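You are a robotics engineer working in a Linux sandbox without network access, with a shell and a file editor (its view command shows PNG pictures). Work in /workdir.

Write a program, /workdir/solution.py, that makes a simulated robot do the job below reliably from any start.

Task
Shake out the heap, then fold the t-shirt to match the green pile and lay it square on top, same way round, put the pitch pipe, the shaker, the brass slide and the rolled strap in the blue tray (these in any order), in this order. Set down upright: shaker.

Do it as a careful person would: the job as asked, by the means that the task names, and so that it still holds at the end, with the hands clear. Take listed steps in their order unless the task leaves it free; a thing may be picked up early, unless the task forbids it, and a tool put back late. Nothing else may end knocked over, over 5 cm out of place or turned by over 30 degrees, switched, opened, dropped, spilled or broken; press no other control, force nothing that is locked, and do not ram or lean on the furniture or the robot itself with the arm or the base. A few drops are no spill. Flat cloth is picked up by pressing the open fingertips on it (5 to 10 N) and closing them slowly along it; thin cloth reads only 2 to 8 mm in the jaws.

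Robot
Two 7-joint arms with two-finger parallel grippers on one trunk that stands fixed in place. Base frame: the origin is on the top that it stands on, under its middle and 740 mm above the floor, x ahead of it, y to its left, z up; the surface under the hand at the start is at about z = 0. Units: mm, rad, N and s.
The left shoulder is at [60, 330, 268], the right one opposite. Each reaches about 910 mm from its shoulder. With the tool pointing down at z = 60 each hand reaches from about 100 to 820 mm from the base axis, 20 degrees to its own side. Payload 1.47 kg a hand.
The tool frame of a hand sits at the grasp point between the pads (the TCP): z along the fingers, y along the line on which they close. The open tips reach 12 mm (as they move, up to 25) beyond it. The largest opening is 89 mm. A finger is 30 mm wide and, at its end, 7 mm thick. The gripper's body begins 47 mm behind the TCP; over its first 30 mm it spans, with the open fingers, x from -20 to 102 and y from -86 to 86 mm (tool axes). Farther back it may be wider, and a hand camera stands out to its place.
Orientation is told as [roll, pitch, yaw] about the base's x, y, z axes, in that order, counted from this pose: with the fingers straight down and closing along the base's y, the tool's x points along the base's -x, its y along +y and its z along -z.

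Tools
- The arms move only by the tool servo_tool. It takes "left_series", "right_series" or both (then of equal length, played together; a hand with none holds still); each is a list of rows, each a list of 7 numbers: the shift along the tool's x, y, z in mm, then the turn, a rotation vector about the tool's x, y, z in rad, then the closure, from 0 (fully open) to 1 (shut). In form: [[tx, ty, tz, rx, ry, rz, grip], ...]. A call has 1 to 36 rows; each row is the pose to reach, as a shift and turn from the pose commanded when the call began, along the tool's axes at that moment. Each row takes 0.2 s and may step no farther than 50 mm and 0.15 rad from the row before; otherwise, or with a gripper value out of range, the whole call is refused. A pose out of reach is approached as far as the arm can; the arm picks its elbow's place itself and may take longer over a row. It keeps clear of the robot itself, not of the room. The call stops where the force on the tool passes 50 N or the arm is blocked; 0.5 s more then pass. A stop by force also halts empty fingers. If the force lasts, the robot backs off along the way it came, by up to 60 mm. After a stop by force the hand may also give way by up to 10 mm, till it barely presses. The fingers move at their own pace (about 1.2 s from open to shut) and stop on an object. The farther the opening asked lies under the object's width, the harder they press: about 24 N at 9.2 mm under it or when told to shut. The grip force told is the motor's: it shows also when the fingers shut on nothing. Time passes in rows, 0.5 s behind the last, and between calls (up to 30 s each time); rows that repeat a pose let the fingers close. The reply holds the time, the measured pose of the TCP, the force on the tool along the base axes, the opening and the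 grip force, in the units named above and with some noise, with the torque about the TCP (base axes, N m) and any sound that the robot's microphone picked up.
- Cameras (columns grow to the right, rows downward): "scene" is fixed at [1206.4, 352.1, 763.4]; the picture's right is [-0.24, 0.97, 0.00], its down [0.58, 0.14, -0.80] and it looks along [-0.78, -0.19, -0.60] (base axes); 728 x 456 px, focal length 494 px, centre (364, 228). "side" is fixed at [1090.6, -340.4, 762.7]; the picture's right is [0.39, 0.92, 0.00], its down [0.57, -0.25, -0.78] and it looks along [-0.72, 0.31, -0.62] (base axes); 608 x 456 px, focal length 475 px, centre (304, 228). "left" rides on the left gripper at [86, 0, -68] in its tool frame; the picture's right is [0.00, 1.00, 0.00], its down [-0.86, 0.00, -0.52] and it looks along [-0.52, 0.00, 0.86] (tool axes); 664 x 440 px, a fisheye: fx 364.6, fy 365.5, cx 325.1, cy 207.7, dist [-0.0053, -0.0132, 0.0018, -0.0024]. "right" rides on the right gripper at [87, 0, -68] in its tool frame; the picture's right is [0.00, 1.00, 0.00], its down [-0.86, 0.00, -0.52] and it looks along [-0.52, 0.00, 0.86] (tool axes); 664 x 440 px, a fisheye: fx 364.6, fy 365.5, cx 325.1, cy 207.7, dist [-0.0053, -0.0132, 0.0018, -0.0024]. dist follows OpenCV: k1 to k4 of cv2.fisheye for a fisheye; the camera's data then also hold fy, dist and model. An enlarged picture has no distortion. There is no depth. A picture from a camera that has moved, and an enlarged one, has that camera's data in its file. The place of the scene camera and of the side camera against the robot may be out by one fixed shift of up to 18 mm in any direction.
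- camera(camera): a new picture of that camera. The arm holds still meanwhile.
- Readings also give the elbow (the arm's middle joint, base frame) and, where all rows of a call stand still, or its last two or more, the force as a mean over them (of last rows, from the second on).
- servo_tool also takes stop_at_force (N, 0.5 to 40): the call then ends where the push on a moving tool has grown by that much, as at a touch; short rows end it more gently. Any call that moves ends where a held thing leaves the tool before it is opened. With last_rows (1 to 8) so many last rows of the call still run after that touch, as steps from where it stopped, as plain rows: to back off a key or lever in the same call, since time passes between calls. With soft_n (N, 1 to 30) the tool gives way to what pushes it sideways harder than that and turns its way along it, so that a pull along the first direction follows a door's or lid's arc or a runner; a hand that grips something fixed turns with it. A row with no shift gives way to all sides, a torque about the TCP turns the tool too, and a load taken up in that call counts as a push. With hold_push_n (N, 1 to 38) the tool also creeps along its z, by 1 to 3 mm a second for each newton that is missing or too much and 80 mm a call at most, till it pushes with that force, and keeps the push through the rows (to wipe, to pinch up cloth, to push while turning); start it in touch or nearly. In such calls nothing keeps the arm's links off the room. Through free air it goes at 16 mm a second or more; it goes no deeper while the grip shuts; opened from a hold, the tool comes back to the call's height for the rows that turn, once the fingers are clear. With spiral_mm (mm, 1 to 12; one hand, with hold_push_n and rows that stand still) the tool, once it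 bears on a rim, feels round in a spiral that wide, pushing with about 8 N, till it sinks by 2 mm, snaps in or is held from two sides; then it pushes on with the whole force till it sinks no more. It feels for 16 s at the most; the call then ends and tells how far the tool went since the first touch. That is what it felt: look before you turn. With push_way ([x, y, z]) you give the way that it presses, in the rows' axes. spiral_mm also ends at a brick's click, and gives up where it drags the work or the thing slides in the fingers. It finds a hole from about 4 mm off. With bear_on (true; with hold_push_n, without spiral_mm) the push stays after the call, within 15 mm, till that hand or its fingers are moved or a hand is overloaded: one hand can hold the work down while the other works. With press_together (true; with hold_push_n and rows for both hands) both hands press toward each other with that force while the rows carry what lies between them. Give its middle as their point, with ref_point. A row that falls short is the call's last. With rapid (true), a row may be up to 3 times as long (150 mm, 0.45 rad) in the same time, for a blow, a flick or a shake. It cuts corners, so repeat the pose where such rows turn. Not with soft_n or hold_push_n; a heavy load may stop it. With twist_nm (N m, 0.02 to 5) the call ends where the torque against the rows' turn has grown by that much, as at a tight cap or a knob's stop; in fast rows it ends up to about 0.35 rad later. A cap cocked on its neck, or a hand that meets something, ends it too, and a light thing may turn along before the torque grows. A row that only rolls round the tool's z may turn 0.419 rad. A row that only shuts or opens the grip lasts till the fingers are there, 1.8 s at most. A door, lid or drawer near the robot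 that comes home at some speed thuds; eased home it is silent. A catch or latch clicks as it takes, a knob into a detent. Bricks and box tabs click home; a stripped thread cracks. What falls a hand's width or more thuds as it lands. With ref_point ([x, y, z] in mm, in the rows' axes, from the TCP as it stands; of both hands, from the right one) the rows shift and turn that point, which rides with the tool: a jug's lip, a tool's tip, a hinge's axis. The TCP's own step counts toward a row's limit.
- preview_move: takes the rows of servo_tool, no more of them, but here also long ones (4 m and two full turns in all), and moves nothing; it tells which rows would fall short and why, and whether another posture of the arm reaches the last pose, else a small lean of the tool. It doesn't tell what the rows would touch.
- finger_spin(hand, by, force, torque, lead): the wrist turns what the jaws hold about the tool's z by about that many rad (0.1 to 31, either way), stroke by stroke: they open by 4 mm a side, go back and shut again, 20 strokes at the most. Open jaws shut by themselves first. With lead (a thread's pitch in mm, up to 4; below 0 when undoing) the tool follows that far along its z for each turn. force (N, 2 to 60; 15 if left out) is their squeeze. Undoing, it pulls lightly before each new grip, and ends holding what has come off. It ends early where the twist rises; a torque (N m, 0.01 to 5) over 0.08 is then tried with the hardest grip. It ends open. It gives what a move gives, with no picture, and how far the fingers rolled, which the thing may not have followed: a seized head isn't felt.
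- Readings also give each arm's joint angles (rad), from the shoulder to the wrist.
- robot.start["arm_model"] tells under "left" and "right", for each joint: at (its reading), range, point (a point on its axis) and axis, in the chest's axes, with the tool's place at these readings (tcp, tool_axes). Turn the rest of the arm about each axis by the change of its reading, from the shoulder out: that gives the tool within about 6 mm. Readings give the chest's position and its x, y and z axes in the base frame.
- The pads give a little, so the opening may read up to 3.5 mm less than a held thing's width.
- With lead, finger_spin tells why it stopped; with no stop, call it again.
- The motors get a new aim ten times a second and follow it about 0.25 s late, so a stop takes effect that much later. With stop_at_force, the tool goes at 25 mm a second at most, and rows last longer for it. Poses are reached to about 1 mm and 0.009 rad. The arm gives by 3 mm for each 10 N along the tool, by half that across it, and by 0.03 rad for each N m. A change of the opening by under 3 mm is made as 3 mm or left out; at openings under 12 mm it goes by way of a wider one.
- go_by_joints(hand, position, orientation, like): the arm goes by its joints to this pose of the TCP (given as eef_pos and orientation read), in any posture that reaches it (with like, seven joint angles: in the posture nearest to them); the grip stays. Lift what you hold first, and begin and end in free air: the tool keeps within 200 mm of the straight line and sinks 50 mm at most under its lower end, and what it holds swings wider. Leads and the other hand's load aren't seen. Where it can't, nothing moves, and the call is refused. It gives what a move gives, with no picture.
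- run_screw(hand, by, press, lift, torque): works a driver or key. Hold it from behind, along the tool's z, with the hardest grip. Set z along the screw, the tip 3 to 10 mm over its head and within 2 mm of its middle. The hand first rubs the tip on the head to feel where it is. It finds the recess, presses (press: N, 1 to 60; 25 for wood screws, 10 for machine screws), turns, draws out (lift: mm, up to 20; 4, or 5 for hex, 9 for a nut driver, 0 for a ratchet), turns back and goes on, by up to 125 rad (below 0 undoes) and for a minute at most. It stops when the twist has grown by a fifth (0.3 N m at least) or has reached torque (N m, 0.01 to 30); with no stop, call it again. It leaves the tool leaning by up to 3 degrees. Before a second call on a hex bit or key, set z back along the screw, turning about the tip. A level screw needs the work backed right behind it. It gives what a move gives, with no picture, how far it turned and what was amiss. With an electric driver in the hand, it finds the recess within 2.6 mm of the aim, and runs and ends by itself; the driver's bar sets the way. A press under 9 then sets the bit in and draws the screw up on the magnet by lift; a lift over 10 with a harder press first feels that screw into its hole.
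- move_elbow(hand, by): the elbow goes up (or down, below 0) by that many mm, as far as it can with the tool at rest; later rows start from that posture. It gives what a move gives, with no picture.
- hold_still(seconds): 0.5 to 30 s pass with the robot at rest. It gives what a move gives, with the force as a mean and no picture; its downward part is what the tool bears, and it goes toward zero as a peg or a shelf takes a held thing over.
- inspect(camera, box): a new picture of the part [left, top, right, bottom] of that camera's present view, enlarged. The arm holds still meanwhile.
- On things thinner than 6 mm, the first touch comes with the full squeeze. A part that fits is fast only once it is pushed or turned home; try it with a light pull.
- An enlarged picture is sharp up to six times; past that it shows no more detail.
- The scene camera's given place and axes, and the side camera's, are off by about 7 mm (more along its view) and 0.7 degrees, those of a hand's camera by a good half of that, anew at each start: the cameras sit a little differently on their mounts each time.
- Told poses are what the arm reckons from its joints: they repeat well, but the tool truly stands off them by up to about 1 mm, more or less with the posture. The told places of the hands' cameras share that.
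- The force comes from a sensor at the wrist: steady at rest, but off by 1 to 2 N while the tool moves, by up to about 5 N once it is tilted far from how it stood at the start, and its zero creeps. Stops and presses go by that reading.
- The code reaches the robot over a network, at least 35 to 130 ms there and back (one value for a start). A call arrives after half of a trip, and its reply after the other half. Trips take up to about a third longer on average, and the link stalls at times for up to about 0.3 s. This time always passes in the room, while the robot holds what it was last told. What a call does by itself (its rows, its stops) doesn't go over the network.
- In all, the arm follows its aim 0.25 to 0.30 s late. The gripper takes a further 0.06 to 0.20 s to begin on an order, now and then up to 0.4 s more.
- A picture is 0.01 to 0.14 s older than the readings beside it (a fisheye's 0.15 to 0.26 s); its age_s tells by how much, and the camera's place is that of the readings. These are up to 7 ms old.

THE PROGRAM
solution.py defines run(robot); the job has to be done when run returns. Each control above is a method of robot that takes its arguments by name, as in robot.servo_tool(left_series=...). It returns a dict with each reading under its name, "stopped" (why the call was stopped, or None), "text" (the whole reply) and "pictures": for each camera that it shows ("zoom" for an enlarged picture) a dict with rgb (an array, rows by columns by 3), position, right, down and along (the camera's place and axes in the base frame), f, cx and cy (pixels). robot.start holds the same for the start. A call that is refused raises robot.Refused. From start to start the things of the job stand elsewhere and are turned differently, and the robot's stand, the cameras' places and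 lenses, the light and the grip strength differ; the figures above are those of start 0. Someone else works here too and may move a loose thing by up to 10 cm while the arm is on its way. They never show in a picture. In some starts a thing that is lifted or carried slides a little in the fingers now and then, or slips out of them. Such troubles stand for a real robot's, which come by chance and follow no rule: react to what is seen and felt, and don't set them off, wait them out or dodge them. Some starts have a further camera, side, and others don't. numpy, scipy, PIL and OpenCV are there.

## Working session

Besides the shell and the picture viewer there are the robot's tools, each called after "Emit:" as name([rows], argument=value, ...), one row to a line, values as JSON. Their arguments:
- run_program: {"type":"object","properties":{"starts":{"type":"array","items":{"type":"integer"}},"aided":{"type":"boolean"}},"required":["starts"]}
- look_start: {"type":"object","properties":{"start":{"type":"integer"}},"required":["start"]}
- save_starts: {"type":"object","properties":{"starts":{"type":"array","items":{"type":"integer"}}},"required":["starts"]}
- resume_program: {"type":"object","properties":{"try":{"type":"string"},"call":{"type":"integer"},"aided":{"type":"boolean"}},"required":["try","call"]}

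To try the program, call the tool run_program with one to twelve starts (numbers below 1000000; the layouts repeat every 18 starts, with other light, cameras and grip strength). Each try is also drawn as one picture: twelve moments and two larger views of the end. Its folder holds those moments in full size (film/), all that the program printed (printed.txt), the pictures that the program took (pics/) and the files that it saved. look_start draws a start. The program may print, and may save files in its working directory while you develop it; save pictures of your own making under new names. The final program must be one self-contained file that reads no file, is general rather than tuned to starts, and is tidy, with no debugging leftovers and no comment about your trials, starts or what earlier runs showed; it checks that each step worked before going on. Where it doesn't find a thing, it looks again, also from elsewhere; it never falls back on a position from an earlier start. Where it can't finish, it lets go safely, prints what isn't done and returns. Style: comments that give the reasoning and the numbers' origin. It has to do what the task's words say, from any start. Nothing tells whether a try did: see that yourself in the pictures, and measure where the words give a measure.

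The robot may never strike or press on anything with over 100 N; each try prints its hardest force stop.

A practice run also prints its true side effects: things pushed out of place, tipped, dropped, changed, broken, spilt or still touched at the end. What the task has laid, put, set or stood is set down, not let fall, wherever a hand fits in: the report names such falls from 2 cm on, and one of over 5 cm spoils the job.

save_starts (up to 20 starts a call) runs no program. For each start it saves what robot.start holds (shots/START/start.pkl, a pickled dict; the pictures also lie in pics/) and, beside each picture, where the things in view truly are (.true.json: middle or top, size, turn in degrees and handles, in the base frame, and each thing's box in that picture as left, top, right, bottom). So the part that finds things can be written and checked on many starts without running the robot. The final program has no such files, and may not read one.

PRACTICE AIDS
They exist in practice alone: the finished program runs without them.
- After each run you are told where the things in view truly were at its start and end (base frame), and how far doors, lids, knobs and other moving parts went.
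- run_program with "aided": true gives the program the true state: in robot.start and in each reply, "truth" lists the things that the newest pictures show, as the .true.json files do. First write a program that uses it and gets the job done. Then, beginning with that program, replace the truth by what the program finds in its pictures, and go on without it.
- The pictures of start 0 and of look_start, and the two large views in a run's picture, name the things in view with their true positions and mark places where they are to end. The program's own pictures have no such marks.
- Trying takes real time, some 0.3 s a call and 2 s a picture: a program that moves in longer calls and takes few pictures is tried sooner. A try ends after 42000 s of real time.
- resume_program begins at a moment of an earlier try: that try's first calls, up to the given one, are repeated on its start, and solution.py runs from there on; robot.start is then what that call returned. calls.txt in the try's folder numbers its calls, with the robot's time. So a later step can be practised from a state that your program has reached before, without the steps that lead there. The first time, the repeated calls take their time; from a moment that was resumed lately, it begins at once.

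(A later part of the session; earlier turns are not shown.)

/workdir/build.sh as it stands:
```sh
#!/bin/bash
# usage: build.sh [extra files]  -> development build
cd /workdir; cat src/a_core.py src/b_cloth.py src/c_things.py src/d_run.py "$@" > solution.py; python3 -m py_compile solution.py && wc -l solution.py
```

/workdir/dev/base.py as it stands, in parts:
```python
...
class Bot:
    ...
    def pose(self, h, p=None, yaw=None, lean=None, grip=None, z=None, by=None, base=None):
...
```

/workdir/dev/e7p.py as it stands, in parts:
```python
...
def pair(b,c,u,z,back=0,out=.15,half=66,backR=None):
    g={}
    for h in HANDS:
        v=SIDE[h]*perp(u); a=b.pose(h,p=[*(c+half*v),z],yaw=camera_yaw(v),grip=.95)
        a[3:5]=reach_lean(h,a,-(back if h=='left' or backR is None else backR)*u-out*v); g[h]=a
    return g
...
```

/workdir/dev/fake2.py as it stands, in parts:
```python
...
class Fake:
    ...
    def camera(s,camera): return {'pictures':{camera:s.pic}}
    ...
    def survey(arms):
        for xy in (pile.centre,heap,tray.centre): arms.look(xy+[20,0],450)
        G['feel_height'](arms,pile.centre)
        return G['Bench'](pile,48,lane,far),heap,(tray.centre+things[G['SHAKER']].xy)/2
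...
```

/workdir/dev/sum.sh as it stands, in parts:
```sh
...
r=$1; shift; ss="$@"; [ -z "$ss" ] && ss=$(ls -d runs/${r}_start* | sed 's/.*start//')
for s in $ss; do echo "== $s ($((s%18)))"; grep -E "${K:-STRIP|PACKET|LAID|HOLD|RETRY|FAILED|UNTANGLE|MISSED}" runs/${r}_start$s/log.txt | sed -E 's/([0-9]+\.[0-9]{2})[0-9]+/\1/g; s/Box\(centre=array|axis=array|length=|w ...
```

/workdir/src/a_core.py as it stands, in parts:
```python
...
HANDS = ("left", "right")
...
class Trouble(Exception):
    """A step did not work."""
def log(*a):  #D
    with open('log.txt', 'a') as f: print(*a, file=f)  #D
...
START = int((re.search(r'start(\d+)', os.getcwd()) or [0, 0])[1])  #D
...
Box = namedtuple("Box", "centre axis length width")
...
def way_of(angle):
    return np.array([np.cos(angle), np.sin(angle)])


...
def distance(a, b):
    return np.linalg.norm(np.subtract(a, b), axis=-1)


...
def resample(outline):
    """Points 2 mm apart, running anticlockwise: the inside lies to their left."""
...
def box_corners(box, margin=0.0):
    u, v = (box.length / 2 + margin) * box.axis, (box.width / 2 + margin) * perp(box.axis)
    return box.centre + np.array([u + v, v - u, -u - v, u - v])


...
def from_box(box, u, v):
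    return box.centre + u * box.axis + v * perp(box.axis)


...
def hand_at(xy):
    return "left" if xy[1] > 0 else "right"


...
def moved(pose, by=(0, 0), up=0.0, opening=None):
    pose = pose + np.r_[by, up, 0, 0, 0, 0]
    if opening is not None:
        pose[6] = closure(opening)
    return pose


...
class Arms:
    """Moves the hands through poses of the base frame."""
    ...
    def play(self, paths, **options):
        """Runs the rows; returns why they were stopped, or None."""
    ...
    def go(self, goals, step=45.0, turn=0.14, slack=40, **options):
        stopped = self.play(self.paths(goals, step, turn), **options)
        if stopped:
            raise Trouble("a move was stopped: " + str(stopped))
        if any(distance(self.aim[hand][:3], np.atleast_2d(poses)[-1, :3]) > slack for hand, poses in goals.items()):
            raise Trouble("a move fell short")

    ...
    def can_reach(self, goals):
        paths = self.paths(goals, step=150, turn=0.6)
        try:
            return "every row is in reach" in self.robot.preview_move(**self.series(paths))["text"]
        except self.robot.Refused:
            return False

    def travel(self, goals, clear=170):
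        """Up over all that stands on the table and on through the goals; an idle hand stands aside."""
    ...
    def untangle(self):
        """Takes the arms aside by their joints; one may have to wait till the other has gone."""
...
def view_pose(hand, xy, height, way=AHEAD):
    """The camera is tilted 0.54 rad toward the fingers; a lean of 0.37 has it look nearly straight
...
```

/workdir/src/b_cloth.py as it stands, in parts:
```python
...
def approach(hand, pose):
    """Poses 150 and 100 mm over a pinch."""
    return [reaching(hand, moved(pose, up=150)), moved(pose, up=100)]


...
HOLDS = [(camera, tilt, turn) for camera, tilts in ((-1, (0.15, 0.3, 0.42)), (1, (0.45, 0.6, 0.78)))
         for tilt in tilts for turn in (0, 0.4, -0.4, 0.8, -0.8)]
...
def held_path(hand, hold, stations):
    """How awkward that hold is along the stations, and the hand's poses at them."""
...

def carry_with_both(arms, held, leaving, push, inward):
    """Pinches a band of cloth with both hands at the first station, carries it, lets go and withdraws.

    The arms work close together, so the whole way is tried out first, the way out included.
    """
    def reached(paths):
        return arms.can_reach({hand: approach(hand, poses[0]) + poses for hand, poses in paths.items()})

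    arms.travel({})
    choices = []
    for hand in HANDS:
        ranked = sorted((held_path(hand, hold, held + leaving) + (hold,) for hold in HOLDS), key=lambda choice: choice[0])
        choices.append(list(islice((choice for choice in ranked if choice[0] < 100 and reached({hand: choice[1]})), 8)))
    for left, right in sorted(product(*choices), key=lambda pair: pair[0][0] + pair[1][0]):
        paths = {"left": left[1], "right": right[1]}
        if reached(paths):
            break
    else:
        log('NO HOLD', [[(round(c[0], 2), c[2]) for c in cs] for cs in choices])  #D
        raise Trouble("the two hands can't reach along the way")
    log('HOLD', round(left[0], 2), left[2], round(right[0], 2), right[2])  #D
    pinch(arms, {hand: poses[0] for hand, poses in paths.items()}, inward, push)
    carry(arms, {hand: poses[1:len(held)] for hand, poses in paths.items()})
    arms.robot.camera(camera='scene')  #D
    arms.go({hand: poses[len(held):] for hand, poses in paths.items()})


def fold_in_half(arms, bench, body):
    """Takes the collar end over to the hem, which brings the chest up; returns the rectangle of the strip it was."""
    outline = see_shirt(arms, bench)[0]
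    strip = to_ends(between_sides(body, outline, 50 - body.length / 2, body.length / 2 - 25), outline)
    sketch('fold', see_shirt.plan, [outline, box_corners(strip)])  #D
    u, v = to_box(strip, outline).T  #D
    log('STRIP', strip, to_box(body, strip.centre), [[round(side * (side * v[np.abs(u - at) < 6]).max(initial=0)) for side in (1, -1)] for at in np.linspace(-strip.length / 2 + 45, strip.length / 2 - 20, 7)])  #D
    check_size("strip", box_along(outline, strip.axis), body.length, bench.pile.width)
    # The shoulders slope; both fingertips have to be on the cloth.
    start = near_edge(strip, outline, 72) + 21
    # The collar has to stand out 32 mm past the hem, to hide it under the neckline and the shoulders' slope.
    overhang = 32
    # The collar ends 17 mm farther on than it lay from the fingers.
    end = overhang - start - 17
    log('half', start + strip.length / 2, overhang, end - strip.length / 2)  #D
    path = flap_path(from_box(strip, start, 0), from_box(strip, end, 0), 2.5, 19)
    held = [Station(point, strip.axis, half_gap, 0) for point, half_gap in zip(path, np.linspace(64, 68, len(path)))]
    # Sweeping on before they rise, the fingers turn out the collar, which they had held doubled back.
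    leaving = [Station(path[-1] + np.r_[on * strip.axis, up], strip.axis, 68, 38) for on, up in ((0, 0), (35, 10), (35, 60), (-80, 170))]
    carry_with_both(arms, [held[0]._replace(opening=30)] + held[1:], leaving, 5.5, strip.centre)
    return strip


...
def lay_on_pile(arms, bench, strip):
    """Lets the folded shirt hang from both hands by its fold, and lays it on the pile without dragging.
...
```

```bash
cd /workdir && python3 - <<'EOF'
def sub(path, old, new):
    s = open(path).read()
    assert s.count(old) == 1, (path, old, s.count(old))
    open(path, 'w').write(s.replace(old, new))
B='src/b_cloth.py'
s=open(B).read()
a=s.index('def carry_with_both'); b=s.index('def fold_in_half')
new='''def plan_holds(arms, stations):
    """Both hands' poses along the stations, in the least awkward holds that the arms can keep up together."""
    def reached(paths, margin=0):
        # The arms come closest where one reaches past the other's shoulder, so the margin lies backward and down.
        return arms.can_reach({hand: approach(hand, poses[0]) + [moved(pose, (-margin, 0), -margin / 2) for pose in poses]
                               for hand, poses in paths.items()})

    choices = []
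    for hand in HANDS:
        ranked = sorted((held_path(hand, hold, stations) + (hold,) for hold in HOLDS), key=lambda choice: choice[0])
        choices.append(list(islice((choice for choice in ranked if choice[0] < 100 and reached({hand: choice[1]})), 8)))
    # The elbows move a little differently in the real move than in its preview, so holds with a margin come first.
    for margin, (left, right) in product(MARGINS, sorted(product(*choices), key=lambda pair: pair[0][0] + pair[1][0])):
        paths = {"left": left[1], "right": right[1]}
        if reached(paths, margin) and reached(paths):
            log('HOLD', round(left[0], 2), left[2], round(right[0], 2), right[2], margin)  #D
            return paths
    log('NO HOLD', [[(round(c[0], 2), c[2]) for c in cs] for cs in choices])  #D
    raise Trouble("the two hands can't reach along the way")


MARGINS = (24, 0)
def carry_with_both(arms, held, leaving, push, inward):
    """Pinches a band of cloth with both hands at the first station, carries it, lets go and withdraws."""
    arms.travel({})
    paths = plan_holds(arms, held + leaving)
    pinch(arms, {hand: poses[0] for hand, poses in paths.items()}, inward, push)
    carry(arms, {hand: poses[1:len(held)] for hand, poses in paths.items()})
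    arms.robot.camera(camera='scene')  #D
    arms.go({hand: poses[len(held):] for hand, poses in paths.items()})


'''
open(B,'w').write(s[:a]+new+s[b:])
EOF
cat > src/t_dry.py <<'EOF'


def pinch(arms, poses, inward, push=5.5):
    arms.travel({hand: approach(hand, pose) for hand, pose in poses.items()}, clear=150)
    arms.go({hand: moved(pose, up=70) for hand, pose in poses.items()})


def carry(arms, goals, **options):
    n = len(goals['left'])
    goals = {hand: [moved(pose, up=max(105 - pose[2], 0) * (k < n / 2), opening=0) for k, pose in enumerate(poses)] for hand, poses in goals.items()}
    arms.play(arms.paths(goals))
    log('DRY END', [round(distance(arms.reply[h + '_eef_pos'], goals[h][-1][:3])) for h in goals], 'SHORT' if 'out of reach' in arms.reply['text'] else '', np.int32(arms.reply['left_elbow']))


def run(robot):
    global outline_near, MARGINS
    arms = Arms(robot)
    arms.calibrate = lambda spots: None
    cam = robot.camera
    bench, heap, about = survey(arms)
    arms.robot.camera = lambda camera: None if camera == 'scene' else cam(camera=camera)
    hem = min(bench.far - 35, 670) + 16
    rng = np.random.default_rng(START)
    for dy, turn in ((0, 0), (15, 0.15), (-15, -0.12)):
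        packet = Box(np.array([hem + 32 - 115, bench.lane + dy]), way_of(turn), 234, 178)
        strip = packet._replace(centre=from_box(packet, -108, 0), length=432)
        def outline_near(arms, name, xy, level):
            arms.travel({hand_at(xy): [view_pose(hand_at(xy), xy + [20, 0], 450)] * 2})
            return resample(box_corners(bench.pile if name == 'pile' else packet))
        for MARGINS in ((0,), (24, 0)):
            t = time.time()
            log('CASE', dy, turn, MARGINS)
            try:
                lay_on_pile(arms, bench, strip)
            except Trouble as e:
                log('TROUBLE', e)
                arms.travel({}); arms.untangle()
            log('took', round(time.time() - t))
EOF
./build.sh && timeout 500 python3 dev/fake2.py 0 1 2 5 10 11 && ./build.sh src/t_dry.py
```

```text
1419 solution.py
Done.
0 ok calls 88 sim 162 cpu 1.1
Done.
1 ok calls 106 sim 206 cpu 1.1
Done.
2 ok calls 88 sim 161 cpu 1.1
Done.
5 ok calls 97 sim 182 cpu 1.1
Done.
10 ok calls 107 sim 210 cpu 1.2
Done.
11 ok calls 121 sim 230 cpu 1.3
1457 solution.py
```

Emit:
run_program(starts=[2,9,11,16,12,10,5,13,7,1,6,4], aided=true)

```text
start 2: the program ran to its end; ended at 180 s after 371 calls; force stops 0; side effects: none; picture: runs/018_start2/film.png
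truly, at the start (base frame, mm): green t-shirt middle [562.0, -426.0, 34.0], its own corners (two of the hem, then the upper outer ends) [[493.0, -426.0, 2.0], [549.0, -427.0, 1.0], [590.0, -520.0, 1.0], [504.0, -344.0, 5.0]], the middle of its top edge [654.0, -432.0, 2.0], 21% lying open; pitch pipe middle [190.0, 268.0, 9.0], turned -87.0 degrees; lesson box top [400.0, 269.0, 4.0], turned -88.0 degrees; shaker middle [174.0, 188.0, 26.0], turned -91.0 degrees; brass slide middle [271.0, 268.0, 25.0], turned -67.0 degrees; rolled strap middle [254.0, 175.0, 20.0], turned -98.0 degrees; blue tray middle [400.0, 269.0, 18.0], turned -88.0 degrees; napkin middle [582.0, 262.0, 18.0], its own corners [[606.0, 371.0, 1.0], [562.0, 289.0, 2.0], [546.0, 130.0, 1.0], [634.0, 239.0, 1.0]], 26% lying open
truly, at the end (base frame, mm): green t-shirt middle [562.0, -426.0, 34.0], its own corners (two of the hem, then the upper outer ends) [[493.0, -426.0, 2.0], [549.0, -427.0, 1.0], [590.0, -520.0, 1.0], [504.0, -344.0, 5.0]], the middle of its top edge [654.0, -432.0, 2.0], 21% lying open; pitch pipe middle [190.0, 268.0, 9.0], turned -87.0 degrees; lesson box top [400.0, 269.0, 4.0], turned -88.0 degrees; shaker middle [174.0, 188.0, 26.0], turned -91.0 degrees; brass slide middle [271.0, 268.0, 25.0], turned -67.0 degrees; rolled strap middle [254.0, 175.0, 20.0], turned -98.0 degrees; napkin middle [582.0, 262.0, 18.0], its own corners [[606.0, 371.0, 1.0], [562.0, 289.0, 2.0], [546.0, 130.0, 1.0], [634.0, 239.0, 1.0]], 26% lying open

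start 9: the program ran to its end; ended at 155 s after 161 calls; force stops 0; side effects: none; picture: runs/018_start9/film.png
truly, at the start (base frame, mm): green t-shirt middle [640.0, -381.0, 34.0], its own corners (two of the hem, then the upper outer ends) [[571.0, -383.0, 2.0], [627.0, -382.0, 1.0], [671.0, -474.0, 1.0], [579.0, -301.0, 5.0]], the middle of its top edge [732.0, -384.0, 2.0], 21% lying open; pitch pipe middle [218.0, 320.0, 9.0], turned -78.0 degrees; lesson box top [455.0, 287.0, 4.0], turned -90.0 degrees; shaker middle [229.0, 234.0, 26.0], turned -67.0 degrees; brass slide middle [337.0, 302.0, 25.0], turned -101.0 degrees; rolled strap middle [330.0, 239.0, 20.0], turned -92.0 degrees; blue tray middle [455.0, 287.0, 18.0], turned -90.0 degrees; napkin middle [632.0, 312.0, 18.0], its own corners [[656.0, 421.0, 1.0], [612.0, 339.0, 2.0], [596.0, 180.0, 1.0], [684.0, 289.0, 1.0]], 26% lying open; folded green t-shirt middle [315.0, -446.0, 39.0], turned -110.0 degrees; folded green t-shirt middle [314.0, -439.0, 18.0], turned -113.0 degrees
truly, at the end (base frame, mm): green t-shirt middle [640.0, -381.0, 34.0], its own corners (two of the hem, then the upper outer ends) [[571.0, -383.0, 2.0], [627.0, -382.0, 1.0], [671.0, -474.0, 1.0], [579.0, -301.0, 5.0]], the middle of its top edge [732.0, -384.0, 2.0], 21% lying open; pitch pipe middle [218.0, 320.0, 9.0], turned -78.0 degrees; lesson box top [455.0, 287.0, 4.0], turned -90.0 degrees; shaker middle [229.0, 234.0, 26.0], turned -67.0 degrees; brass slide middle [337.0, 302.0, 25.0], turned -101.0 degrees; rolled strap middle [330.0, 239.0, 20.0], turned -92.0 degrees; napkin middle [632.0, 312.0, 18.0], its own corners [[656.0, 421.0, 1.0], [612.0, 339.0, 2.0], [596.0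, 180.0, 1.0], [684.0, 289.0, 1.0]], 26% lying open

start 11: the program ran to its end; ended at 161 s after 161 calls; force stops 0; side effects: none; picture: runs/018_start11/film.png
truly, at the start (base frame, mm): green t-shirt middle [634.0, -483.0, 34.0], its own corners (two of the hem, then the upper outer ends) [[565.0, -480.0, 2.0], [620.0, -483.0, 1.0], [656.0, -579.0, 1.0], [579.0, -398.0, 5.0]], the middle of its top edge [725.0, -494.0, 2.0], 21% lying open; pitch pipe middle [235.0, 297.0, 9.0], turned -84.0 degrees; lesson box top [450.0, 324.0, 4.0], turned -94.0 degrees; shaker middle [236.0, 231.0, 26.0], turned -95.0 degrees; brass slide middle [330.0, 327.0, 25.0], turned -102.0 degrees; rolled strap middle [302.0, 221.0, 20.0], turned -75.0 degrees; blue tray middle [450.0, 324.0, 18.0], turned -94.0 degrees
truly, at the end (base frame, mm): green t-shirt middle [634.0, -483.0, 34.0], its own corners (two of the hem, then the upper outer ends) [[565.0, -480.0, 2.0], [620.0, -483.0, 1.0], [656.0, -579.0, 1.0], [579.0, -398.0, 5.0]], the middle of its top edge [725.0, -494.0, 2.0], 21% lying open; pitch pipe middle [235.0, 297.0, 9.0], turned -84.0 degrees; lesson box top [450.0, 324.0, 4.0], turned -94.0 degrees; shaker middle [236.0, 231.0, 26.0], turned -95.0 degrees; brass slide middle [330.0, 327.0, 25.0], turned -102.0 degrees; rolled strap middle [302.0, 221.0, 20.0], turned -75.0 degrees; napkin middle [632.0, 312.0, 18.0], its own corners [[656.0, 421.0, 1.0], [612.0, 339.0, 2.0], [596.0, 180.0, 1.0], [684.0, 289.0, 1.0]], 26% lying open

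start 16: the program ran to its end; ended at 93 s after 203 calls; force stops 0; side effects: none; picture: runs/018_start16/film.png
truly, at the start (base frame, mm): green t-shirt middle [524.0, -496.0, 34.0], its own corners (two of the hem, then the upper outer ends) [[455.0, -494.0, 2.0], [511.0, -496.0, 1.0], [550.0, -591.0, 1.0], [467.0, -413.0, 5.0]], the middle of its top edge [616.0, -504.0, 2.0], 21% lying open; pitch pipe middle [135.0, 216.0, 9.0], turned -98.0 degrees; lesson box top [347.0, 190.0, 4.0], turned -94.0 degrees; shaker middle [149.0, 149.0, 26.0], turned -82.0 degrees; brass slide middle [220.0, 204.0, 25.0], turned -91.0 degrees; rolled strap middle [218.0, 113.0, 20.0], turned -82.0 degrees; blue tray middle [347.0, 190.0, 18.0], turned -94.0 degrees; napkin middle [532.0, 212.0, 18.0], its own corners [[556.0, 321.0, 1.0], [512.0, 239.0, 2.0], [496.0, 80.0, 1.0], [584.0, 189.0, 1.0]], 26% lying open
truly, at the end (base frame, mm): green t-shirt middle [524.0, -496.0, 34.0], its own corners (two of the hem, then the upper outer ends) [[455.0, -494.0, 2.0], [511.0, -496.0, 1.0], [550.0, -591.0, 1.0], [467.0, -413.0, 5.0]], the middle of its top edge [616.0, -504.0, 2.0], 21% lying open; pitch pipe middle [135.0, 216.0, 9.0], turned -98.0 degrees; lesson box top [347.0, 190.0, 4.0], turned -94.0 degrees; shaker middle [149.0, 149.0, 26.0], turned -82.0 degrees; brass slide middle [220.0, 204.0, 25.0], turned -91.0 degrees; rolled strap middle [218.0, 113.0, 20.0], turned -82.0 degrees; folded green t-shirt middle [243.0, -573.0, 39.0], turned -110.0 degrees; folded green t-shirt middle [241.0, -566.0, 18.0], turned -113.0 degrees; shirt board middle [241.0, -569.0, 4.0], turned -111.0 degrees

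start 12: the program ran to its end; ended at 170 s after 303 calls; force stops 0; side effects: none; picture: runs/018_start12/film.png
truly, at the start (base frame, mm): green t-shirt middle [631.0, -441.0, 34.0], its own corners (two of the hem, then the upper outer ends) [[561.0, -439.0, 2.0], [617.0, -441.0, 1.0], [655.0, -536.0, 1.0], [574.0, -357.0, 5.0]], the middle of its top edge [722.0, -450.0, 2.0], 21% lying open; pitch pipe middle [237.0, 366.0, 9.0], turned -86.0 degrees; lesson box top [448.0, 352.0, 4.0], turned -89.0 degrees; shaker middle [231.0, 289.0, 26.0], turned -111.0 degrees; brass slide middle [298.0, 380.0, 25.0], turned -57.0 degrees; rolled strap middle [306.0, 287.0, 20.0], turned -67.0 degrees; blue tray middle [448.0, 352.0, 18.0], turned -89.0 degrees; napkin middle [632.0, 362.0, 18.0], its own corners [[656.0, 471.0, 1.0], [612.0, 389.0, 2.0], [596.0, 230.0, 1.0], [684.0, 339.0, 1.0]], 26% lying open
truly, at the end (base frame, mm): green t-shirt middle [631.0, -441.0, 34.0], its own corners (two of the hem, then the upper outer ends) [[561.0, -439.0, 2.0], [617.0, -441.0, 1.0], [655.0, -536.0, 1.0], [574.0, -357.0, 5.0]], the middle of its top edge [722.0, -450.0, 2.0], 21% lying open; pitch pipe middle [237.0, 366.0, 9.0], turned -86.0 degrees; lesson box top [448.0, 352.0, 4.0], turned -89.0 degrees; shaker middle [231.0, 289.0, 26.0], turned -111.0 degrees; brass slide middle [298.0, 380.0, 25.0], turned -57.0 degrees; rolled strap middle [306.0, 287.0, 20.0], turned -67.0 degrees; napkin middle [632.0, 362.0, 18.0], its own corners [[656.0, 471.0, 1.0], [612.0, 389.0, 2.0], [596.0, 230.0, 1.0], [684.0, 339.0, 1.0]], 26% lying open

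start 10: the program ran to its end; ended at 178 s after 224 calls; force stops 0; side effects: none; picture: runs/018_start10/film.png
truly, at the start (base frame, mm): green t-shirt middle [617.0, -477.0, 34.0], its own corners (two of the hem, then the upper outer ends) [[548.0, -483.0, 2.0], [604.0, -479.0, 1.0], [653.0, -569.0, 1.0], [551.0, -401.0, 5.0]], the middle of its top edge [708.0, -475.0, 2.0], 21% lying open; pitch pipe middle [241.0, 303.0, 9.0], turned -80.0 degrees; lesson box top [445.0, 314.0, 4.0], turned -88.0 degrees; shaker middle [244.0, 231.0, 26.0], turned -81.0 degrees; brass slide middle [309.0, 314.0, 25.0], turned -85.0 degrees; rolled strap middle [319.0, 214.0, 20.0], turned -84.0 degrees; blue tray middle [445.0, 314.0, 18.0], turned -88.0 degrees; napkin middle [632.0, 312.0, 18.0], its own corners [[656.0, 421.0, 1.0], [612.0, 339.0, 2.0], [596.0, 180.0, 1.0], [684.0, 289.0, 1.0]], 26% lying open; folded green t-shirt middle [330.0, -397.0, 39.0], turned -84.0 degrees; folded green t-shirt middle [330.0, -390.0, 18.0], turned -87.0 degrees; shirt board middle [327.0, -394.0, 4.0], turned -85.0 degrees
truly, at the end (base frame, mm): green t-shirt middle [617.0, -477.0, 34.0], its own corners (two of the hem, then the upper outer ends) [[548.0, -483.0, 2.0], [604.0, -479.0, 1.0], [653.0, -569.0, 1.0], [551.0, -401.0, 5.0]], the middle of its top edge [708.0, -475.0, 2.0], 21% lying open; pitch pipe middle [241.0, 303.0, 9.0], turned -80.0 degrees; lesson box top [445.0, 314.0, 4.0], turned -88.0 degrees; shaker middle [244.0, 231.0, 26.0], turned -81.0 degrees; brass slide middle [309.0, 314.0, 25.0], turned -85.0 degrees; rolled strap middle [319.0, 214.0, 20.0], turned -84.0 degrees; napkin middle [632.0, 312.0, 18.0], its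 own corners [[656.0, 421.0, 1.0], [612.0, 339.0, 2.0], [596.0, 180.0, 1.0], [684.0, 289.0, 1.0]], 26% lying open

start 5: the program ran to its end; ended at 164 s after 165 calls; force stops 0; side effects: none; picture: runs/018_start5/film.png
truly, at the start (base frame, mm): green t-shirt middle [636.0, -382.0, 34.0], its own corners (two of the hem, then the upper outer ends) [[567.0, -385.0, 2.0], [623.0, -383.0, 1.0], [668.0, -474.0, 1.0], [573.0, -303.0, 5.0]], the middle of its top edge [728.0, -383.0, 2.0], 21% lying open; pitch pipe middle [238.0, 414.0, 9.0], turned -92.0 degrees; lesson box top [452.0, 422.0, 4.0], turned -87.0 degrees; shaker middle [238.0, 312.0, 26.0], turned -81.0 degrees; brass slide middle [300.0, 413.0, 25.0], turned -90.0 degrees; rolled strap middle [317.0, 319.0, 20.0], turned -87.0 degrees; blue tray middle [452.0, 422.0, 18.0], turned -87.0 degrees; napkin middle [632.0, 412.0, 18.0], its own corners [[656.0, 521.0, 1.0], [612.0, 439.0, 2.0], [596.0, 280.0, 1.0], [684.0, 389.0, 1.0]], 26% lying open
truly, at the end (base frame, mm): green t-shirt middle [636.0, -382.0, 34.0], its own corners (two of the hem, then the upper outer ends) [[567.0, -385.0, 2.0], [623.0, -383.0, 1.0], [668.0, -474.0, 1.0], [573.0, -303.0, 5.0]], the middle of its top edge [728.0, -383.0, 2.0], 21% lying open; pitch pipe middle [238.0, 414.0, 9.0], turned -92.0 degrees; lesson box top [452.0, 422.0, 4.0], turned -87.0 degrees; shaker middle [238.0, 312.0, 26.0], turned -81.0 degrees; brass slide middle [300.0, 413.0, 25.0], turned -90.0 degrees; rolled strap middle [317.0, 319.0, 20.0], turned -87.0 degrees; napkin middle [632.0, 412.0, 18.0], its own corners [[656.0, 521.0, 1.0], [612.0, 439.0, 2.0], [596.0, 280.0, 1.0], [684.0, 389.0, 1.0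]], 26% lying open

start 13: the program ran to its end; ended at 174 s after 171 calls; force stops 0; side effects: none; picture: runs/018_start13/film.png
truly, at the start (base frame, mm): green t-shirt middle [640.0, -394.0, 34.0], its own corners (two of the hem, then the upper outer ends) [[571.0, -390.0, 2.0], [627.0, -394.0, 1.0], [662.0, -490.0, 1.0], [586.0, -309.0, 5.0]], the middle of its top edge [731.0, -405.0, 2.0], 21% lying open; pitch pipe middle [220.0, 406.0, 9.0], turned -90.0 degrees; lesson box top [443.0, 391.0, 4.0], turned -92.0 degrees; shaker middle [246.0, 330.0, 26.0], turned -80.0 degrees; brass slide middle [306.0, 423.0, 25.0], turned -100.0 degrees; rolled strap middle [318.0, 341.0, 20.0], turned -86.0 degrees; blue tray middle [443.0, 391.0, 18.0], turned -92.0 degrees; napkin middle [632.0, 412.0, 18.0], its own corners [[656.0, 521.0, 1.0], [612.0, 439.0, 2.0], [596.0, 280.0, 1.0], [684.0, 389.0, 1.0]], 26% lying open
truly, at the end (base frame, mm): green t-shirt middle [640.0, -394.0, 34.0], its own corners (two of the hem, then the upper outer ends) [[571.0, -390.0, 2.0], [627.0, -394.0, 1.0], [662.0, -490.0, 1.0], [586.0, -309.0, 5.0]], the middle of its top edge [731.0, -405.0, 2.0], 21% lying open; pitch pipe middle [220.0, 406.0, 9.0], turned -90.0 degrees; lesson box top [443.0, 391.0, 4.0], turned -92.0 degrees; shaker middle [246.0, 330.0, 26.0], turned -80.0 degrees; brass slide middle [306.0, 423.0, 25.0], turned -100.0 degrees; rolled strap middle [318.0, 341.0, 20.0], turned -86.0 degrees; napkin middle [632.0, 412.0, 18.0], its own corners [[656.0, 521.0, 1.0], [612.0, 439.0, 2.0], [596.0, 280.0, 1.0], [684.0, 389.0, 1.0]], 26% lying open

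start 7: the program ran to its end; ended at 205 s after 240 calls; force stops 0; side effects: none; picture: runs/018_start7/film.png
truly, at the start (base frame, mm): green t-shirt middle [568.0, -67.0, 34.0], its own corners (two of the hem, then the upper outer ends) [[499.0, -64.0, 2.0], [554.0, -67.0, 1.0], [592.0, -162.0, 1.0], [512.0, 17.0, 5.0]], the middle of its top edge [659.0, -77.0, 2.0], 21% lying open; pitch pipe middle [198.0, 662.0, 9.0], turned -78.0 degrees; lesson box top [395.0, 679.0, 4.0], turned -90.0 degrees; shaker middle [172.0, 573.0, 26.0], turned -104.0 degrees; brass slide middle [264.0, 651.0, 25.0], turned -73.0 degrees; rolled strap middle [256.0, 580.0, 20.0], turned -93.0 degrees; folded green t-shirt middle [275.0, -93.0, 39.0], turned -94.0 degrees; folded green t-shirt middle [273.0, -93.0, 18.0], turned -96.0 degrees; shirt board middle [272.0, -89.0, 4.0], turned -95.0 degrees
truly, at the end (base frame, mm): green t-shirt middle [568.0, -67.0, 34.0], its own corners (two of the hem, then the upper outer ends) [[499.0, -64.0, 2.0], [554.0, -67.0, 1.0], [592.0, -162.0, 1.0], [512.0, 17.0, 5.0]], the middle of its top edge [659.0, -77.0, 2.0], 21% lying open; pitch pipe middle [198.0, 662.0, 9.0], turned -78.0 degrees; lesson box top [395.0, 679.0, 4.0], turned -90.0 degrees; shaker middle [172.0, 573.0, 26.0], turned -104.0 degrees; brass slide middle [264.0, 651.0, 25.0], turned -73.0 degrees; rolled strap middle [256.0, 580.0, 20.0], turned -93.0 degrees; napkin middle [582.0, 662.0, 18.0], its own corners [[606.0, 771.0, 1.0], [562.0, 689.0, 2.0], [546.0, 530.0, 1.0], [634.0, 639.0, 1.0]], 26% lying open

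start 1: the program ran to its end; ended at 189 s after 278 calls; force stops 0; side effects: none; picture: runs/018_start1/film.png
truly, at the start (base frame, mm): green t-shirt middle [577.0, -372.0, 34.0], its own corners (two of the hem, then the upper outer ends) [[508.0, -367.0, 2.0], [563.0, -372.0, 1.0], [598.0, -468.0, 1.0], [524.0, -286.0, 5.0]], the middle of its top edge [667.0, -385.0, 2.0], 21% lying open; pitch pipe middle [184.0, 424.0, 9.0], turned -102.0 degrees; lesson box top [398.0, 416.0, 4.0], turned -87.0 degrees; shaker middle [175.0, 321.0, 26.0], turned -107.0 degrees; brass slide middle [259.0, 407.0, 25.0], turned -60.0 degrees; rolled strap middle [256.0, 332.0, 20.0], turned -99.0 degrees
truly, at the end (base frame, mm): green t-shirt middle [577.0, -372.0, 34.0], its own corners (two of the hem, then the upper outer ends) [[508.0, -367.0, 2.0], [563.0, -372.0, 1.0], [598.0, -468.0, 1.0], [524.0, -286.0, 5.0]], the middle of its top edge [667.0, -385.0, 2.0], 21% lying open; pitch pipe middle [184.0, 424.0, 9.0], turned -102.0 degrees; lesson box top [398.0, 416.0, 4.0], turned -87.0 degrees; shaker middle [175.0, 321.0, 26.0], turned -107.0 degrees; brass slide middle [259.0, 407.0, 25.0], turned -60.0 degrees; rolled strap middle [256.0, 332.0, 20.0], turned -99.0 degrees; napkin middle [582.0, 412.0, 18.0], its own corners [[606.0, 521.0, 1.0], [562.0, 439.0, 2.0], [546.0, 280.0, 1.0], [634.0, 389.0, 1.0]], 26% lying open

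start 6: the program ran to its end; ended at 170 s after 240 calls; force stops 0; side effects: none; picture: runs/018_start6/film.png
truly, at the start (base frame, mm): green t-shirt middle [625.0, -397.0, 34.0], its own corners (two of the hem, then the upper outer ends) [[556.0, -387.0, 2.0], [612.0, -396.0, 1.0], [640.0, -494.0, 1.0], [577.0, -308.0, 5.0]], the middle of its top edge [715.0, -415.0, 2.0], 21% lying open; pitch pipe middle [227.0, 416.0, 9.0], turned -84.0 degrees; lesson box top [455.0, 425.0, 4.0], turned -92.0 degrees; shaker middle [223.0, 335.0, 26.0], turned -95.0 degrees; brass slide middle [316.0, 393.0, 25.0], turned -101.0 degrees; rolled strap middle [313.0, 331.0, 20.0], turned -83.0 degrees; blue tray middle [455.0, 425.0, 18.0], turned -92.0 degrees; napkin middle [632.0, 412.0, 18.0], its own corners [[656.0, 521.0, 1.0], [612.0, 439.0, 2.0], [596.0, 280.0, 1.0], [684.0, 389.0, 1.0]], 26% lying open; folded green t-shirt middle [315.0, -309.0, 39.0], turned -78.0 degrees; folded green t-shirt middle [315.0, -300.0, 18.0], turned -80.0 degrees
truly, at the end (base frame, mm): green t-shirt middle [625.0, -397.0, 34.0], its own corners (two of the hem, then the upper outer ends) [[556.0, -387.0, 2.0], [612.0, -396.0, 1.0], [640.0, -494.0, 1.0], [577.0, -308.0, 5.0]], the middle of its top edge [715.0, -415.0, 2.0], 21% lying open; pitch pipe middle [227.0, 416.0, 9.0], turned -84.0 degrees; lesson box top [455.0, 425.0, 4.0], turned -92.0 degrees; shaker middle [223.0, 335.0, 26.0], turned -95.0 degrees; brass slide middle [316.0, 393.0, 25.0], turned -101.0 degrees; rolled strap middle [313.0, 331.0, 20.0], turned -83.0 degrees; napkin middle [632.0, 412.0, 18.0], its own corners [[656.0, 521.0, 1.0], [612.0, 439.0, 2.0], [596.0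, 280.0, 1.0], [684.0, 389.0, 1.0]], 26% lying open

start 4: the program ran to its end; ended at 197 s after 227 calls; force stops 0; side effects: none; picture: runs/018_start4/film.png
truly, at the start (base frame, mm): green t-shirt middle [633.0, -293.0, 34.0], its own corners (two of the hem, then the upper outer ends) [[564.0, -286.0, 2.0], [620.0, -292.0, 1.0], [652.0, -389.0, 1.0], [581.0, -206.0, 5.0]], the middle of its top edge [723.0, -306.0, 2.0], 21% lying open; pitch pipe middle [228.0, 506.0, 9.0], turned -77.0 degrees; lesson box top [439.0, 499.0, 4.0], turned -90.0 degrees; shaker middle [239.0, 416.0, 26.0], turned -61.0 degrees; brass slide middle [305.0, 524.0, 25.0], turned -86.0 degrees; rolled strap middle [309.0, 445.0, 20.0], turned -87.0 degrees; folded green t-shirt middle [335.0, -202.0, 39.0], turned -110.0 degrees; folded green t-shirt middle [333.0, -196.0, 18.0], turned -112.0 degrees; shirt board middle [333.0, -198.0, 4.0], turned -111.0 degrees
truly, at the end (base frame, mm): green t-shirt middle [633.0, -293.0, 34.0], its own corners (two of the hem, then the upper outer ends) [[564.0, -286.0, 2.0], [620.0, -292.0, 1.0], [652.0, -389.0, 1.0], [581.0, -206.0, 5.0]], the middle of its top edge [723.0, -306.0, 2.0], 21% lying open; pitch pipe middle [228.0, 506.0, 9.0], turned -77.0 degrees; lesson box top [439.0, 499.0, 4.0], turned -90.0 degrees; shaker middle [239.0, 416.0, 26.0], turned -61.0 degrees; brass slide middle [305.0, 524.0, 25.0], turned -86.0 degrees; rolled strap middle [309.0, 445.0, 20.0], turned -87.0 degrees; napkin middle [632.0, 512.0, 18.0], its own corners [[656.0, 621.0, 1.0], [612.0, 539.0, 2.0], [596.0, 380.0, 1.0], [684.0, 489.0, 1.0]], 26% lying open
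```

```bash
cd /workdir && for s in 2 9 11 16 12 10 5 13 7 1 6 4; do echo "== $s"; grep -E "^CASE|HOLD|^DRY|TROUBLE|UNTANGLE|out of reach" runs/018_start$s/log.txt | sed -E 's/^  t=.*(left|right) hand out of reach.*\((row.*)/   OUT \1 \2/' | cut -c1-150 | tr '\n' ' ' | sed 's/CASE/\n/g; s/HOLD//g; s/DRY END//g; s/  */ /g'; echo; done
```

```text
== 2

 0 0 (0,) 0.09 (-1, 0.3, 0) 0.04 (-1, 0.15, 0) 0 [3, 1] [132 69 392] 
 0 0 (24, 0) 0.09 (-1, 0.3, 0) 0.04 (-1, 0.15, 0) 0 [3, 1] [147 73 390] 
 15 0.15 (0,) 0.09 (-1, 0.3, 0) 0.04 (-1, 0.15, 0) 0 [3, 1] [145 71 388] 
 15 0.15 (24, 0) 0.09 (-1, 0.3, 0) 0.04 (-1, 0.15, 0) 0 [3, 1] [144 71 388] 
 -15 -0.12 (0,) 0.09 (-1, 0.3, 0) 0.04 (-1, 0.15, 0) 0 [4, 1] [132 70 392] 
 -15 -0.12 (24, 0) 0.09 (-1, 0.3, 0) 0.04 (-1, 0.15, 0) 0 [4, 2] [133 70 392] 
== 9

 0 0 (0,) 0.04 (-1, 0.15, 0) 0.04 (-1, 0.15, 0) 0 [3, 1] [150 81 404] 
 0 0 (24, 0) 0.04 (-1, 0.15, 0) 0.04 (-1, 0.15, 0) 24 [2, 1] [166 85 400] 
 15 0.15 (0,) 0.04 (-1, 0.15, 0) 0.04 (-1, 0.15, 0) 0 [2, 1] [182 91 396] 
 15 0.15 (24, 0) 0.04 (-1, 0.15, 0) 0.04 (-1, 0.15, 0) 24 [2, 2] [201 97 388] 
 -15 -0.12 (0,) 0.04 (-1, 0.15, 0) 0.04 (-1, 0.15, 0) 0 [2, 1] [207 98 382] 
 -15 -0.12 (24, 0) 0.04 (-1, 0.15, 0) 0.04 (-1, 0.15, 0) 24 [1, 2] [ 53 47 360] 
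== 11

 0 0 (0,) 0.09 (-1, 0.3, 0) 0.04 (-1, 0.15, 0) 0 [3, 1] [158 77 390] 
 0 0 (24, 0) 0.09 (-1, 0.3, 0) 0.04 (-1, 0.15, 0) 24 [2, 1] [170 79 385] 
 15 0.15 (0,) 0.09 (-1, 0.3, 0) 0.04 (-1, 0.15, 0) 0 [3, 1] [190 87 380] 
 15 0.15 (24, 0) 0.09 (-1, 0.3, 0) 0.04 (-1, 0.15, 0) 24 [4, 1] [202 90 372] 
 -15 -0.12 (0,) 0.09 (-1, 0.3, 0) 0.04 (-1, 0.15, 0) 0 [4, 1] [ 70 45 354] 
 -15 -0.12 (24, 0) 0.09 (-1, 0.3, 0) 0.04 (-1, 0.15, 0) 24 [4, 1] [ 50 37 326] 
== 16

 0 0 (0,) NO [[], [(0.04, (-1, 0.15, 0)), (0.09, (-1, 0.3, 0)), (0.13, (-1, 0.42, 0)), (0.14, (1, 0.45, 0)), (0.18, (1, 0.6, 0)), (0.23, (1, 0.78, 0)), (0. TROUBLE the two hands can't reach along the way 
 0 0 (24, 0) NO [[], [(0.04, (-1, 0.15, 0)), (0.09, (-1, 0.3, 0)), (0.13, (-1, 0.42, 0)), (0.14, (1, 0.45, 0)), (0.18, (1, 0.6, 0)), (0.23, (1, 0.78, 0)), (0. TROUBLE the two hands can't reach along the way 
 15 0.15 (0,) NO [[], [(0.04, (-1, 0.15, 0)), (0.09, (-1, 0.3, 0)), (0.13, (-1, 0.42, 0)), (0.14, (1, 0.45, 0)), (0.18, (1, 0.6, 0)), (0.23, (1, 0.78, 0)), (0. TROUBLE the two hands can't reach along the way 
 15 0.15 (24, 0) NO [[], [(0.04, (-1, 0.15, 0)), (0.09, (-1, 0.3, 0)), (0.13, (-1, 0.42, 0)), (0.14, (1, 0.45, 0)), (0.18, (1, 0.6, 0)), (0.23, (1, 0.78, 0)), (0. TROUBLE the two hands can't reach along the way 
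 -15 -0.12 (0,) NO [[], [(0.04, (-1, 0.15, 0)), (0.09, (-1, 0.3, 0)), (0.13, (-1, 0.42, 0)), (0.14, (1, 0.45, 0)), (0.18, (1, 0.6, 0)), (0.23, (1, 0.78, 0)), (0. TROUBLE the two hands can't reach along the way 
 -15 -0.12 (24, 0) NO [[], [(0.04, (-1, 0.15, 0)), (0.09, (-1, 0.3, 0)), (0.13, (-1, 0.42, 0)), (0.14, (1, 0.45, 0)), (0.18, (1, 0.6, 0)), (0.23, (1, 0.78, 0)), (0. TROUBLE the two hands can't reach along the way 
== 12

 0 0 (0,) 0.14 (1, 0.45, 0) 0.14 (1, 0.45, 0) 0 [1, 0] [ 94 102 456] 
 0 0 (24, 0) 0.85 (-1, 0.15, -0.8) 0.04 (-1, 0.15, 0) 24 [1, 0] [113 71 404] 
 15 0.15 (0,) 0.49 (-1, 0.3, -0.4) 0.04 (-1, 0.15, 0) 0 [2, 0] [150 105 440] 
 15 0.15 (24, 0) 0.49 (-1, 0.3, -0.4) 0.18 (1, 0.6, 0) 24 [2, 1] [161 107 438] 
 -15 -0.12 (0,) 0.14 (1, 0.45, 0) 0.04 (-1, 0.15, 0) 0 [1, 1] [122 109 457] 
 -15 -0.12 (24, 0) 0.14 (1, 0.45, 0) 0.04 (-1, 0.15, 0) 0 [2, 0] [111 105 457] 
== 10

 0 0 (0,) 0.04 (-1, 0.15, 0) 0.04 (-1, 0.15, 0) 0 [1, 2] [135 94 434] 
 0 0 (24, 0) 0.23 (1, 0.78, 0) 0.04 (-1, 0.15, 0) 24 [2, 1] [105 112 466] 
 15 0.15 (0,) 0.04 (-1, 0.15, 0) 0.04 (-1, 0.15, 0) 0 [1, 1] [136 96 434] 
 15 0.15 (24, 0) 0.23 (1, 0.78, 0) 0.04 (-1, 0.15, 0) 24 [2, 1] [ 67 108 466] 
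 -15 -0.12 (0,) 0.04 (-1, 0.15, 0) 0.04 (-1, 0.15, 0) 0 [1, 1] [126 92 434] 
 -15 -0.12 (24, 0) 0.23 (1, 0.78, 0) 0.04 (-1, 0.15, 0) 24 [1, 2] [ 93 111 467] 
== 5

 0 0 (0,) 0.04 (-1, 0.15, 0) 0.04 (-1, 0.15, 0) 0 [2, 1] [189 140 456] 
 0 0 (24, 0) 0.04 (-1, 0.15, 0) 0.04 (-1, 0.15, 0) 24 [2, 1] [199 143 454] 
 15 0.15 (0,) 0.04 (-1, 0.15, 0) 0.04 (-1, 0.15, 0) 0 [2, 1] [209 146 450] 
 15 0.15 (24, 0) 0.04 (-1, 0.15, 0) 0.09 (-1, 0.3, 0) 24 [2, 1] [221 152 444] 
 -15 -0.12 (0,) 0.04 (-1, 0.15, 0) 0.04 (-1, 0.15, 0) 0 [3, 2] [229 154 438] 
 -15 -0.12 (24, 0) 0.04 (-1, 0.15, 0) 0.04 (-1, 0.15, 0) 24 [3, 1] [ 24 71 410] 
== 13

 0 0 (0,) 0.04 (-1, 0.15, 0) 0.06 (-1, 0.15, 0) 0 [3, 0] [192 142 456] 
 0 0 (24, 0) 0.04 (-1, 0.15, 0) 0.06 (-1, 0.15, 0) 24 [3, 1] [203 146 453] 
 15 0.15 (0,) 0.04 (-1, 0.15, 0) 0.09 (-1, 0.3, 0) 0 [4, 0] [213 151 450] 
 15 0.15 (24, 0) 0.04 (-1, 0.15, 0) 0.13 (-1, 0.42, 0) 24 [3, 1] [222 153 445] 
 -15 -0.12 (0,) 0.04 (-1, 0.15, 0) 0.09 (-1, 0.3, 0) 0 [3, 0] [230 156 440] 
 -15 -0.12 (24, 0) 0.04 (-1, 0.15, 0) 0.13 (-1, 0.42, 0) 24 [3, 0] [226 155 441] 
== 7

 0 0 (0,) 0.04 (-1, 0.15, 0) 0.08 (-1, 0.15, 0) 0 [1, 1] [ -7 277 552] 
 0 0 (24, 0) 0.04 (-1, 0.15, 0) 0.35 (-1, 0.42, 0) 24 [0, 1] [ 1 281 555] 
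 15 0.15 (0,) 0.04 (-1, 0.15, 0) 0.08 (-1, 0.15, 0) 0 [1, 1] [ -8 278 553] 
 15 0.15 (24, 0) 0.04 (-1, 0.15, 0) 0.08 (-1, 0.15, 0) 0 [1, 1] [ -7 279 553] 
 -15 -0.12 (0,) 0.04 (-1, 0.15, 0) 0.08 (-1, 0.15, 0) 0 [1, 0] [ 15 287 559] 
 -15 -0.12 (24, 0) 0.04 (-1, 0.15, 0) 0.23 (-1, 0.3, 0) 24 [1, 1] [ 22 291 560] 
== 1

 0 0 (0,) 0.04 (-1, 0.15, 0) 0.14 (1, 0.45, 0) 0 [1, 1] [ 10 117 470] 
 0 0 (24, 0) 0.04 (-1, 0.15, 0) 0.53 (-1, 0.42, 0.4) 24 [1, 1] [ 34 125 481] 
 15 0.15 (0,) 0.04 (-1, 0.15, 0) 0.14 (1, 0.45, 0) 0 [1, 1] [ 54 130 489] 
 15 0.15 (24, 0) 0.09 (-1, 0.3, 0) 0.49 (-1, 0.3, 0.4) 24 [2, 1] [ 55 144 501] 
 -15 -0.12 (0,) 0.04 (-1, 0.15, 0) 0.14 (1, 0.45, 0) 0 [2, 2] [ 54 130 489] 
 -15 -0.12 (24, 0) 0.09 (-1, 0.3, 0) 0.53 (-1, 0.42, 0.4) 24 [2, 1] [ 52 145 500] 
== 6

 0 0 (0,) 0.04 (-1, 0.15, 0) 0.04 (-1, 0.15, 0) 0 [3, 2] [104 140 493] 
 0 0 (24, 0) 0.49 (-1, 0.3, -0.4) 0.04 (-1, 0.15, 0) 24 [3, 1] [103 151 502] 
 15 0.15 (0,) 0.09 (-1, 0.3, 0) 0.04 (-1, 0.15, 0) 0 [3, 1] [ 90 151 504] 
 15 0.15 (24, 0) 0.13 (-1, 0.42, 0) 0.09 (-1, 0.3, 0) 24 [3, 1] [ 79 157 509] 
 -15 -0.12 (0,) 0.09 (-1, 0.3, 0) 0.04 (-1, 0.15, 0) 0 [3, 1] [ 63 144 500] 
 -15 -0.12 (24, 0) 0.13 (-1, 0.42, 0) 0.14 (1, 0.45, 0) 24 [4, 1] [ 40 145 501] 
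== 4

 0 0 (0,) 0.04 (-1, 0.15, 0) 0.16 (-1, 0.15, 0) 0 [3, 1] [182 268 532] 
 0 0 (24, 0) 0.04 (-1, 0.15, 0) 0.16 (-1, 0.15, 0) 24 [3, 2] [191 270 529] 
 15 0.15 (0,) 0.04 (-1, 0.15, 0) 0.16 (-1, 0.15, 0) 0 [2, 2] [211 281 520] 
 15 0.15 (24, 0) 0.04 (-1, 0.15, 0) 0.16 (-1, 0.15, 0) 24 [3, 2] [ 61 199 535] 
 -15 -0.12 (0,) 0.04 (-1, 0.15, 0) 0.16 (-1, 0.15, 0) 0 [2, 2] [ 69 204 538] 
 -15 -0.12 (24, 0) 0.04 (-1, 0.15, 0) 0.16 (-1, 0.15, 0) 0 [3, 2] [ 80 210 539] 
```

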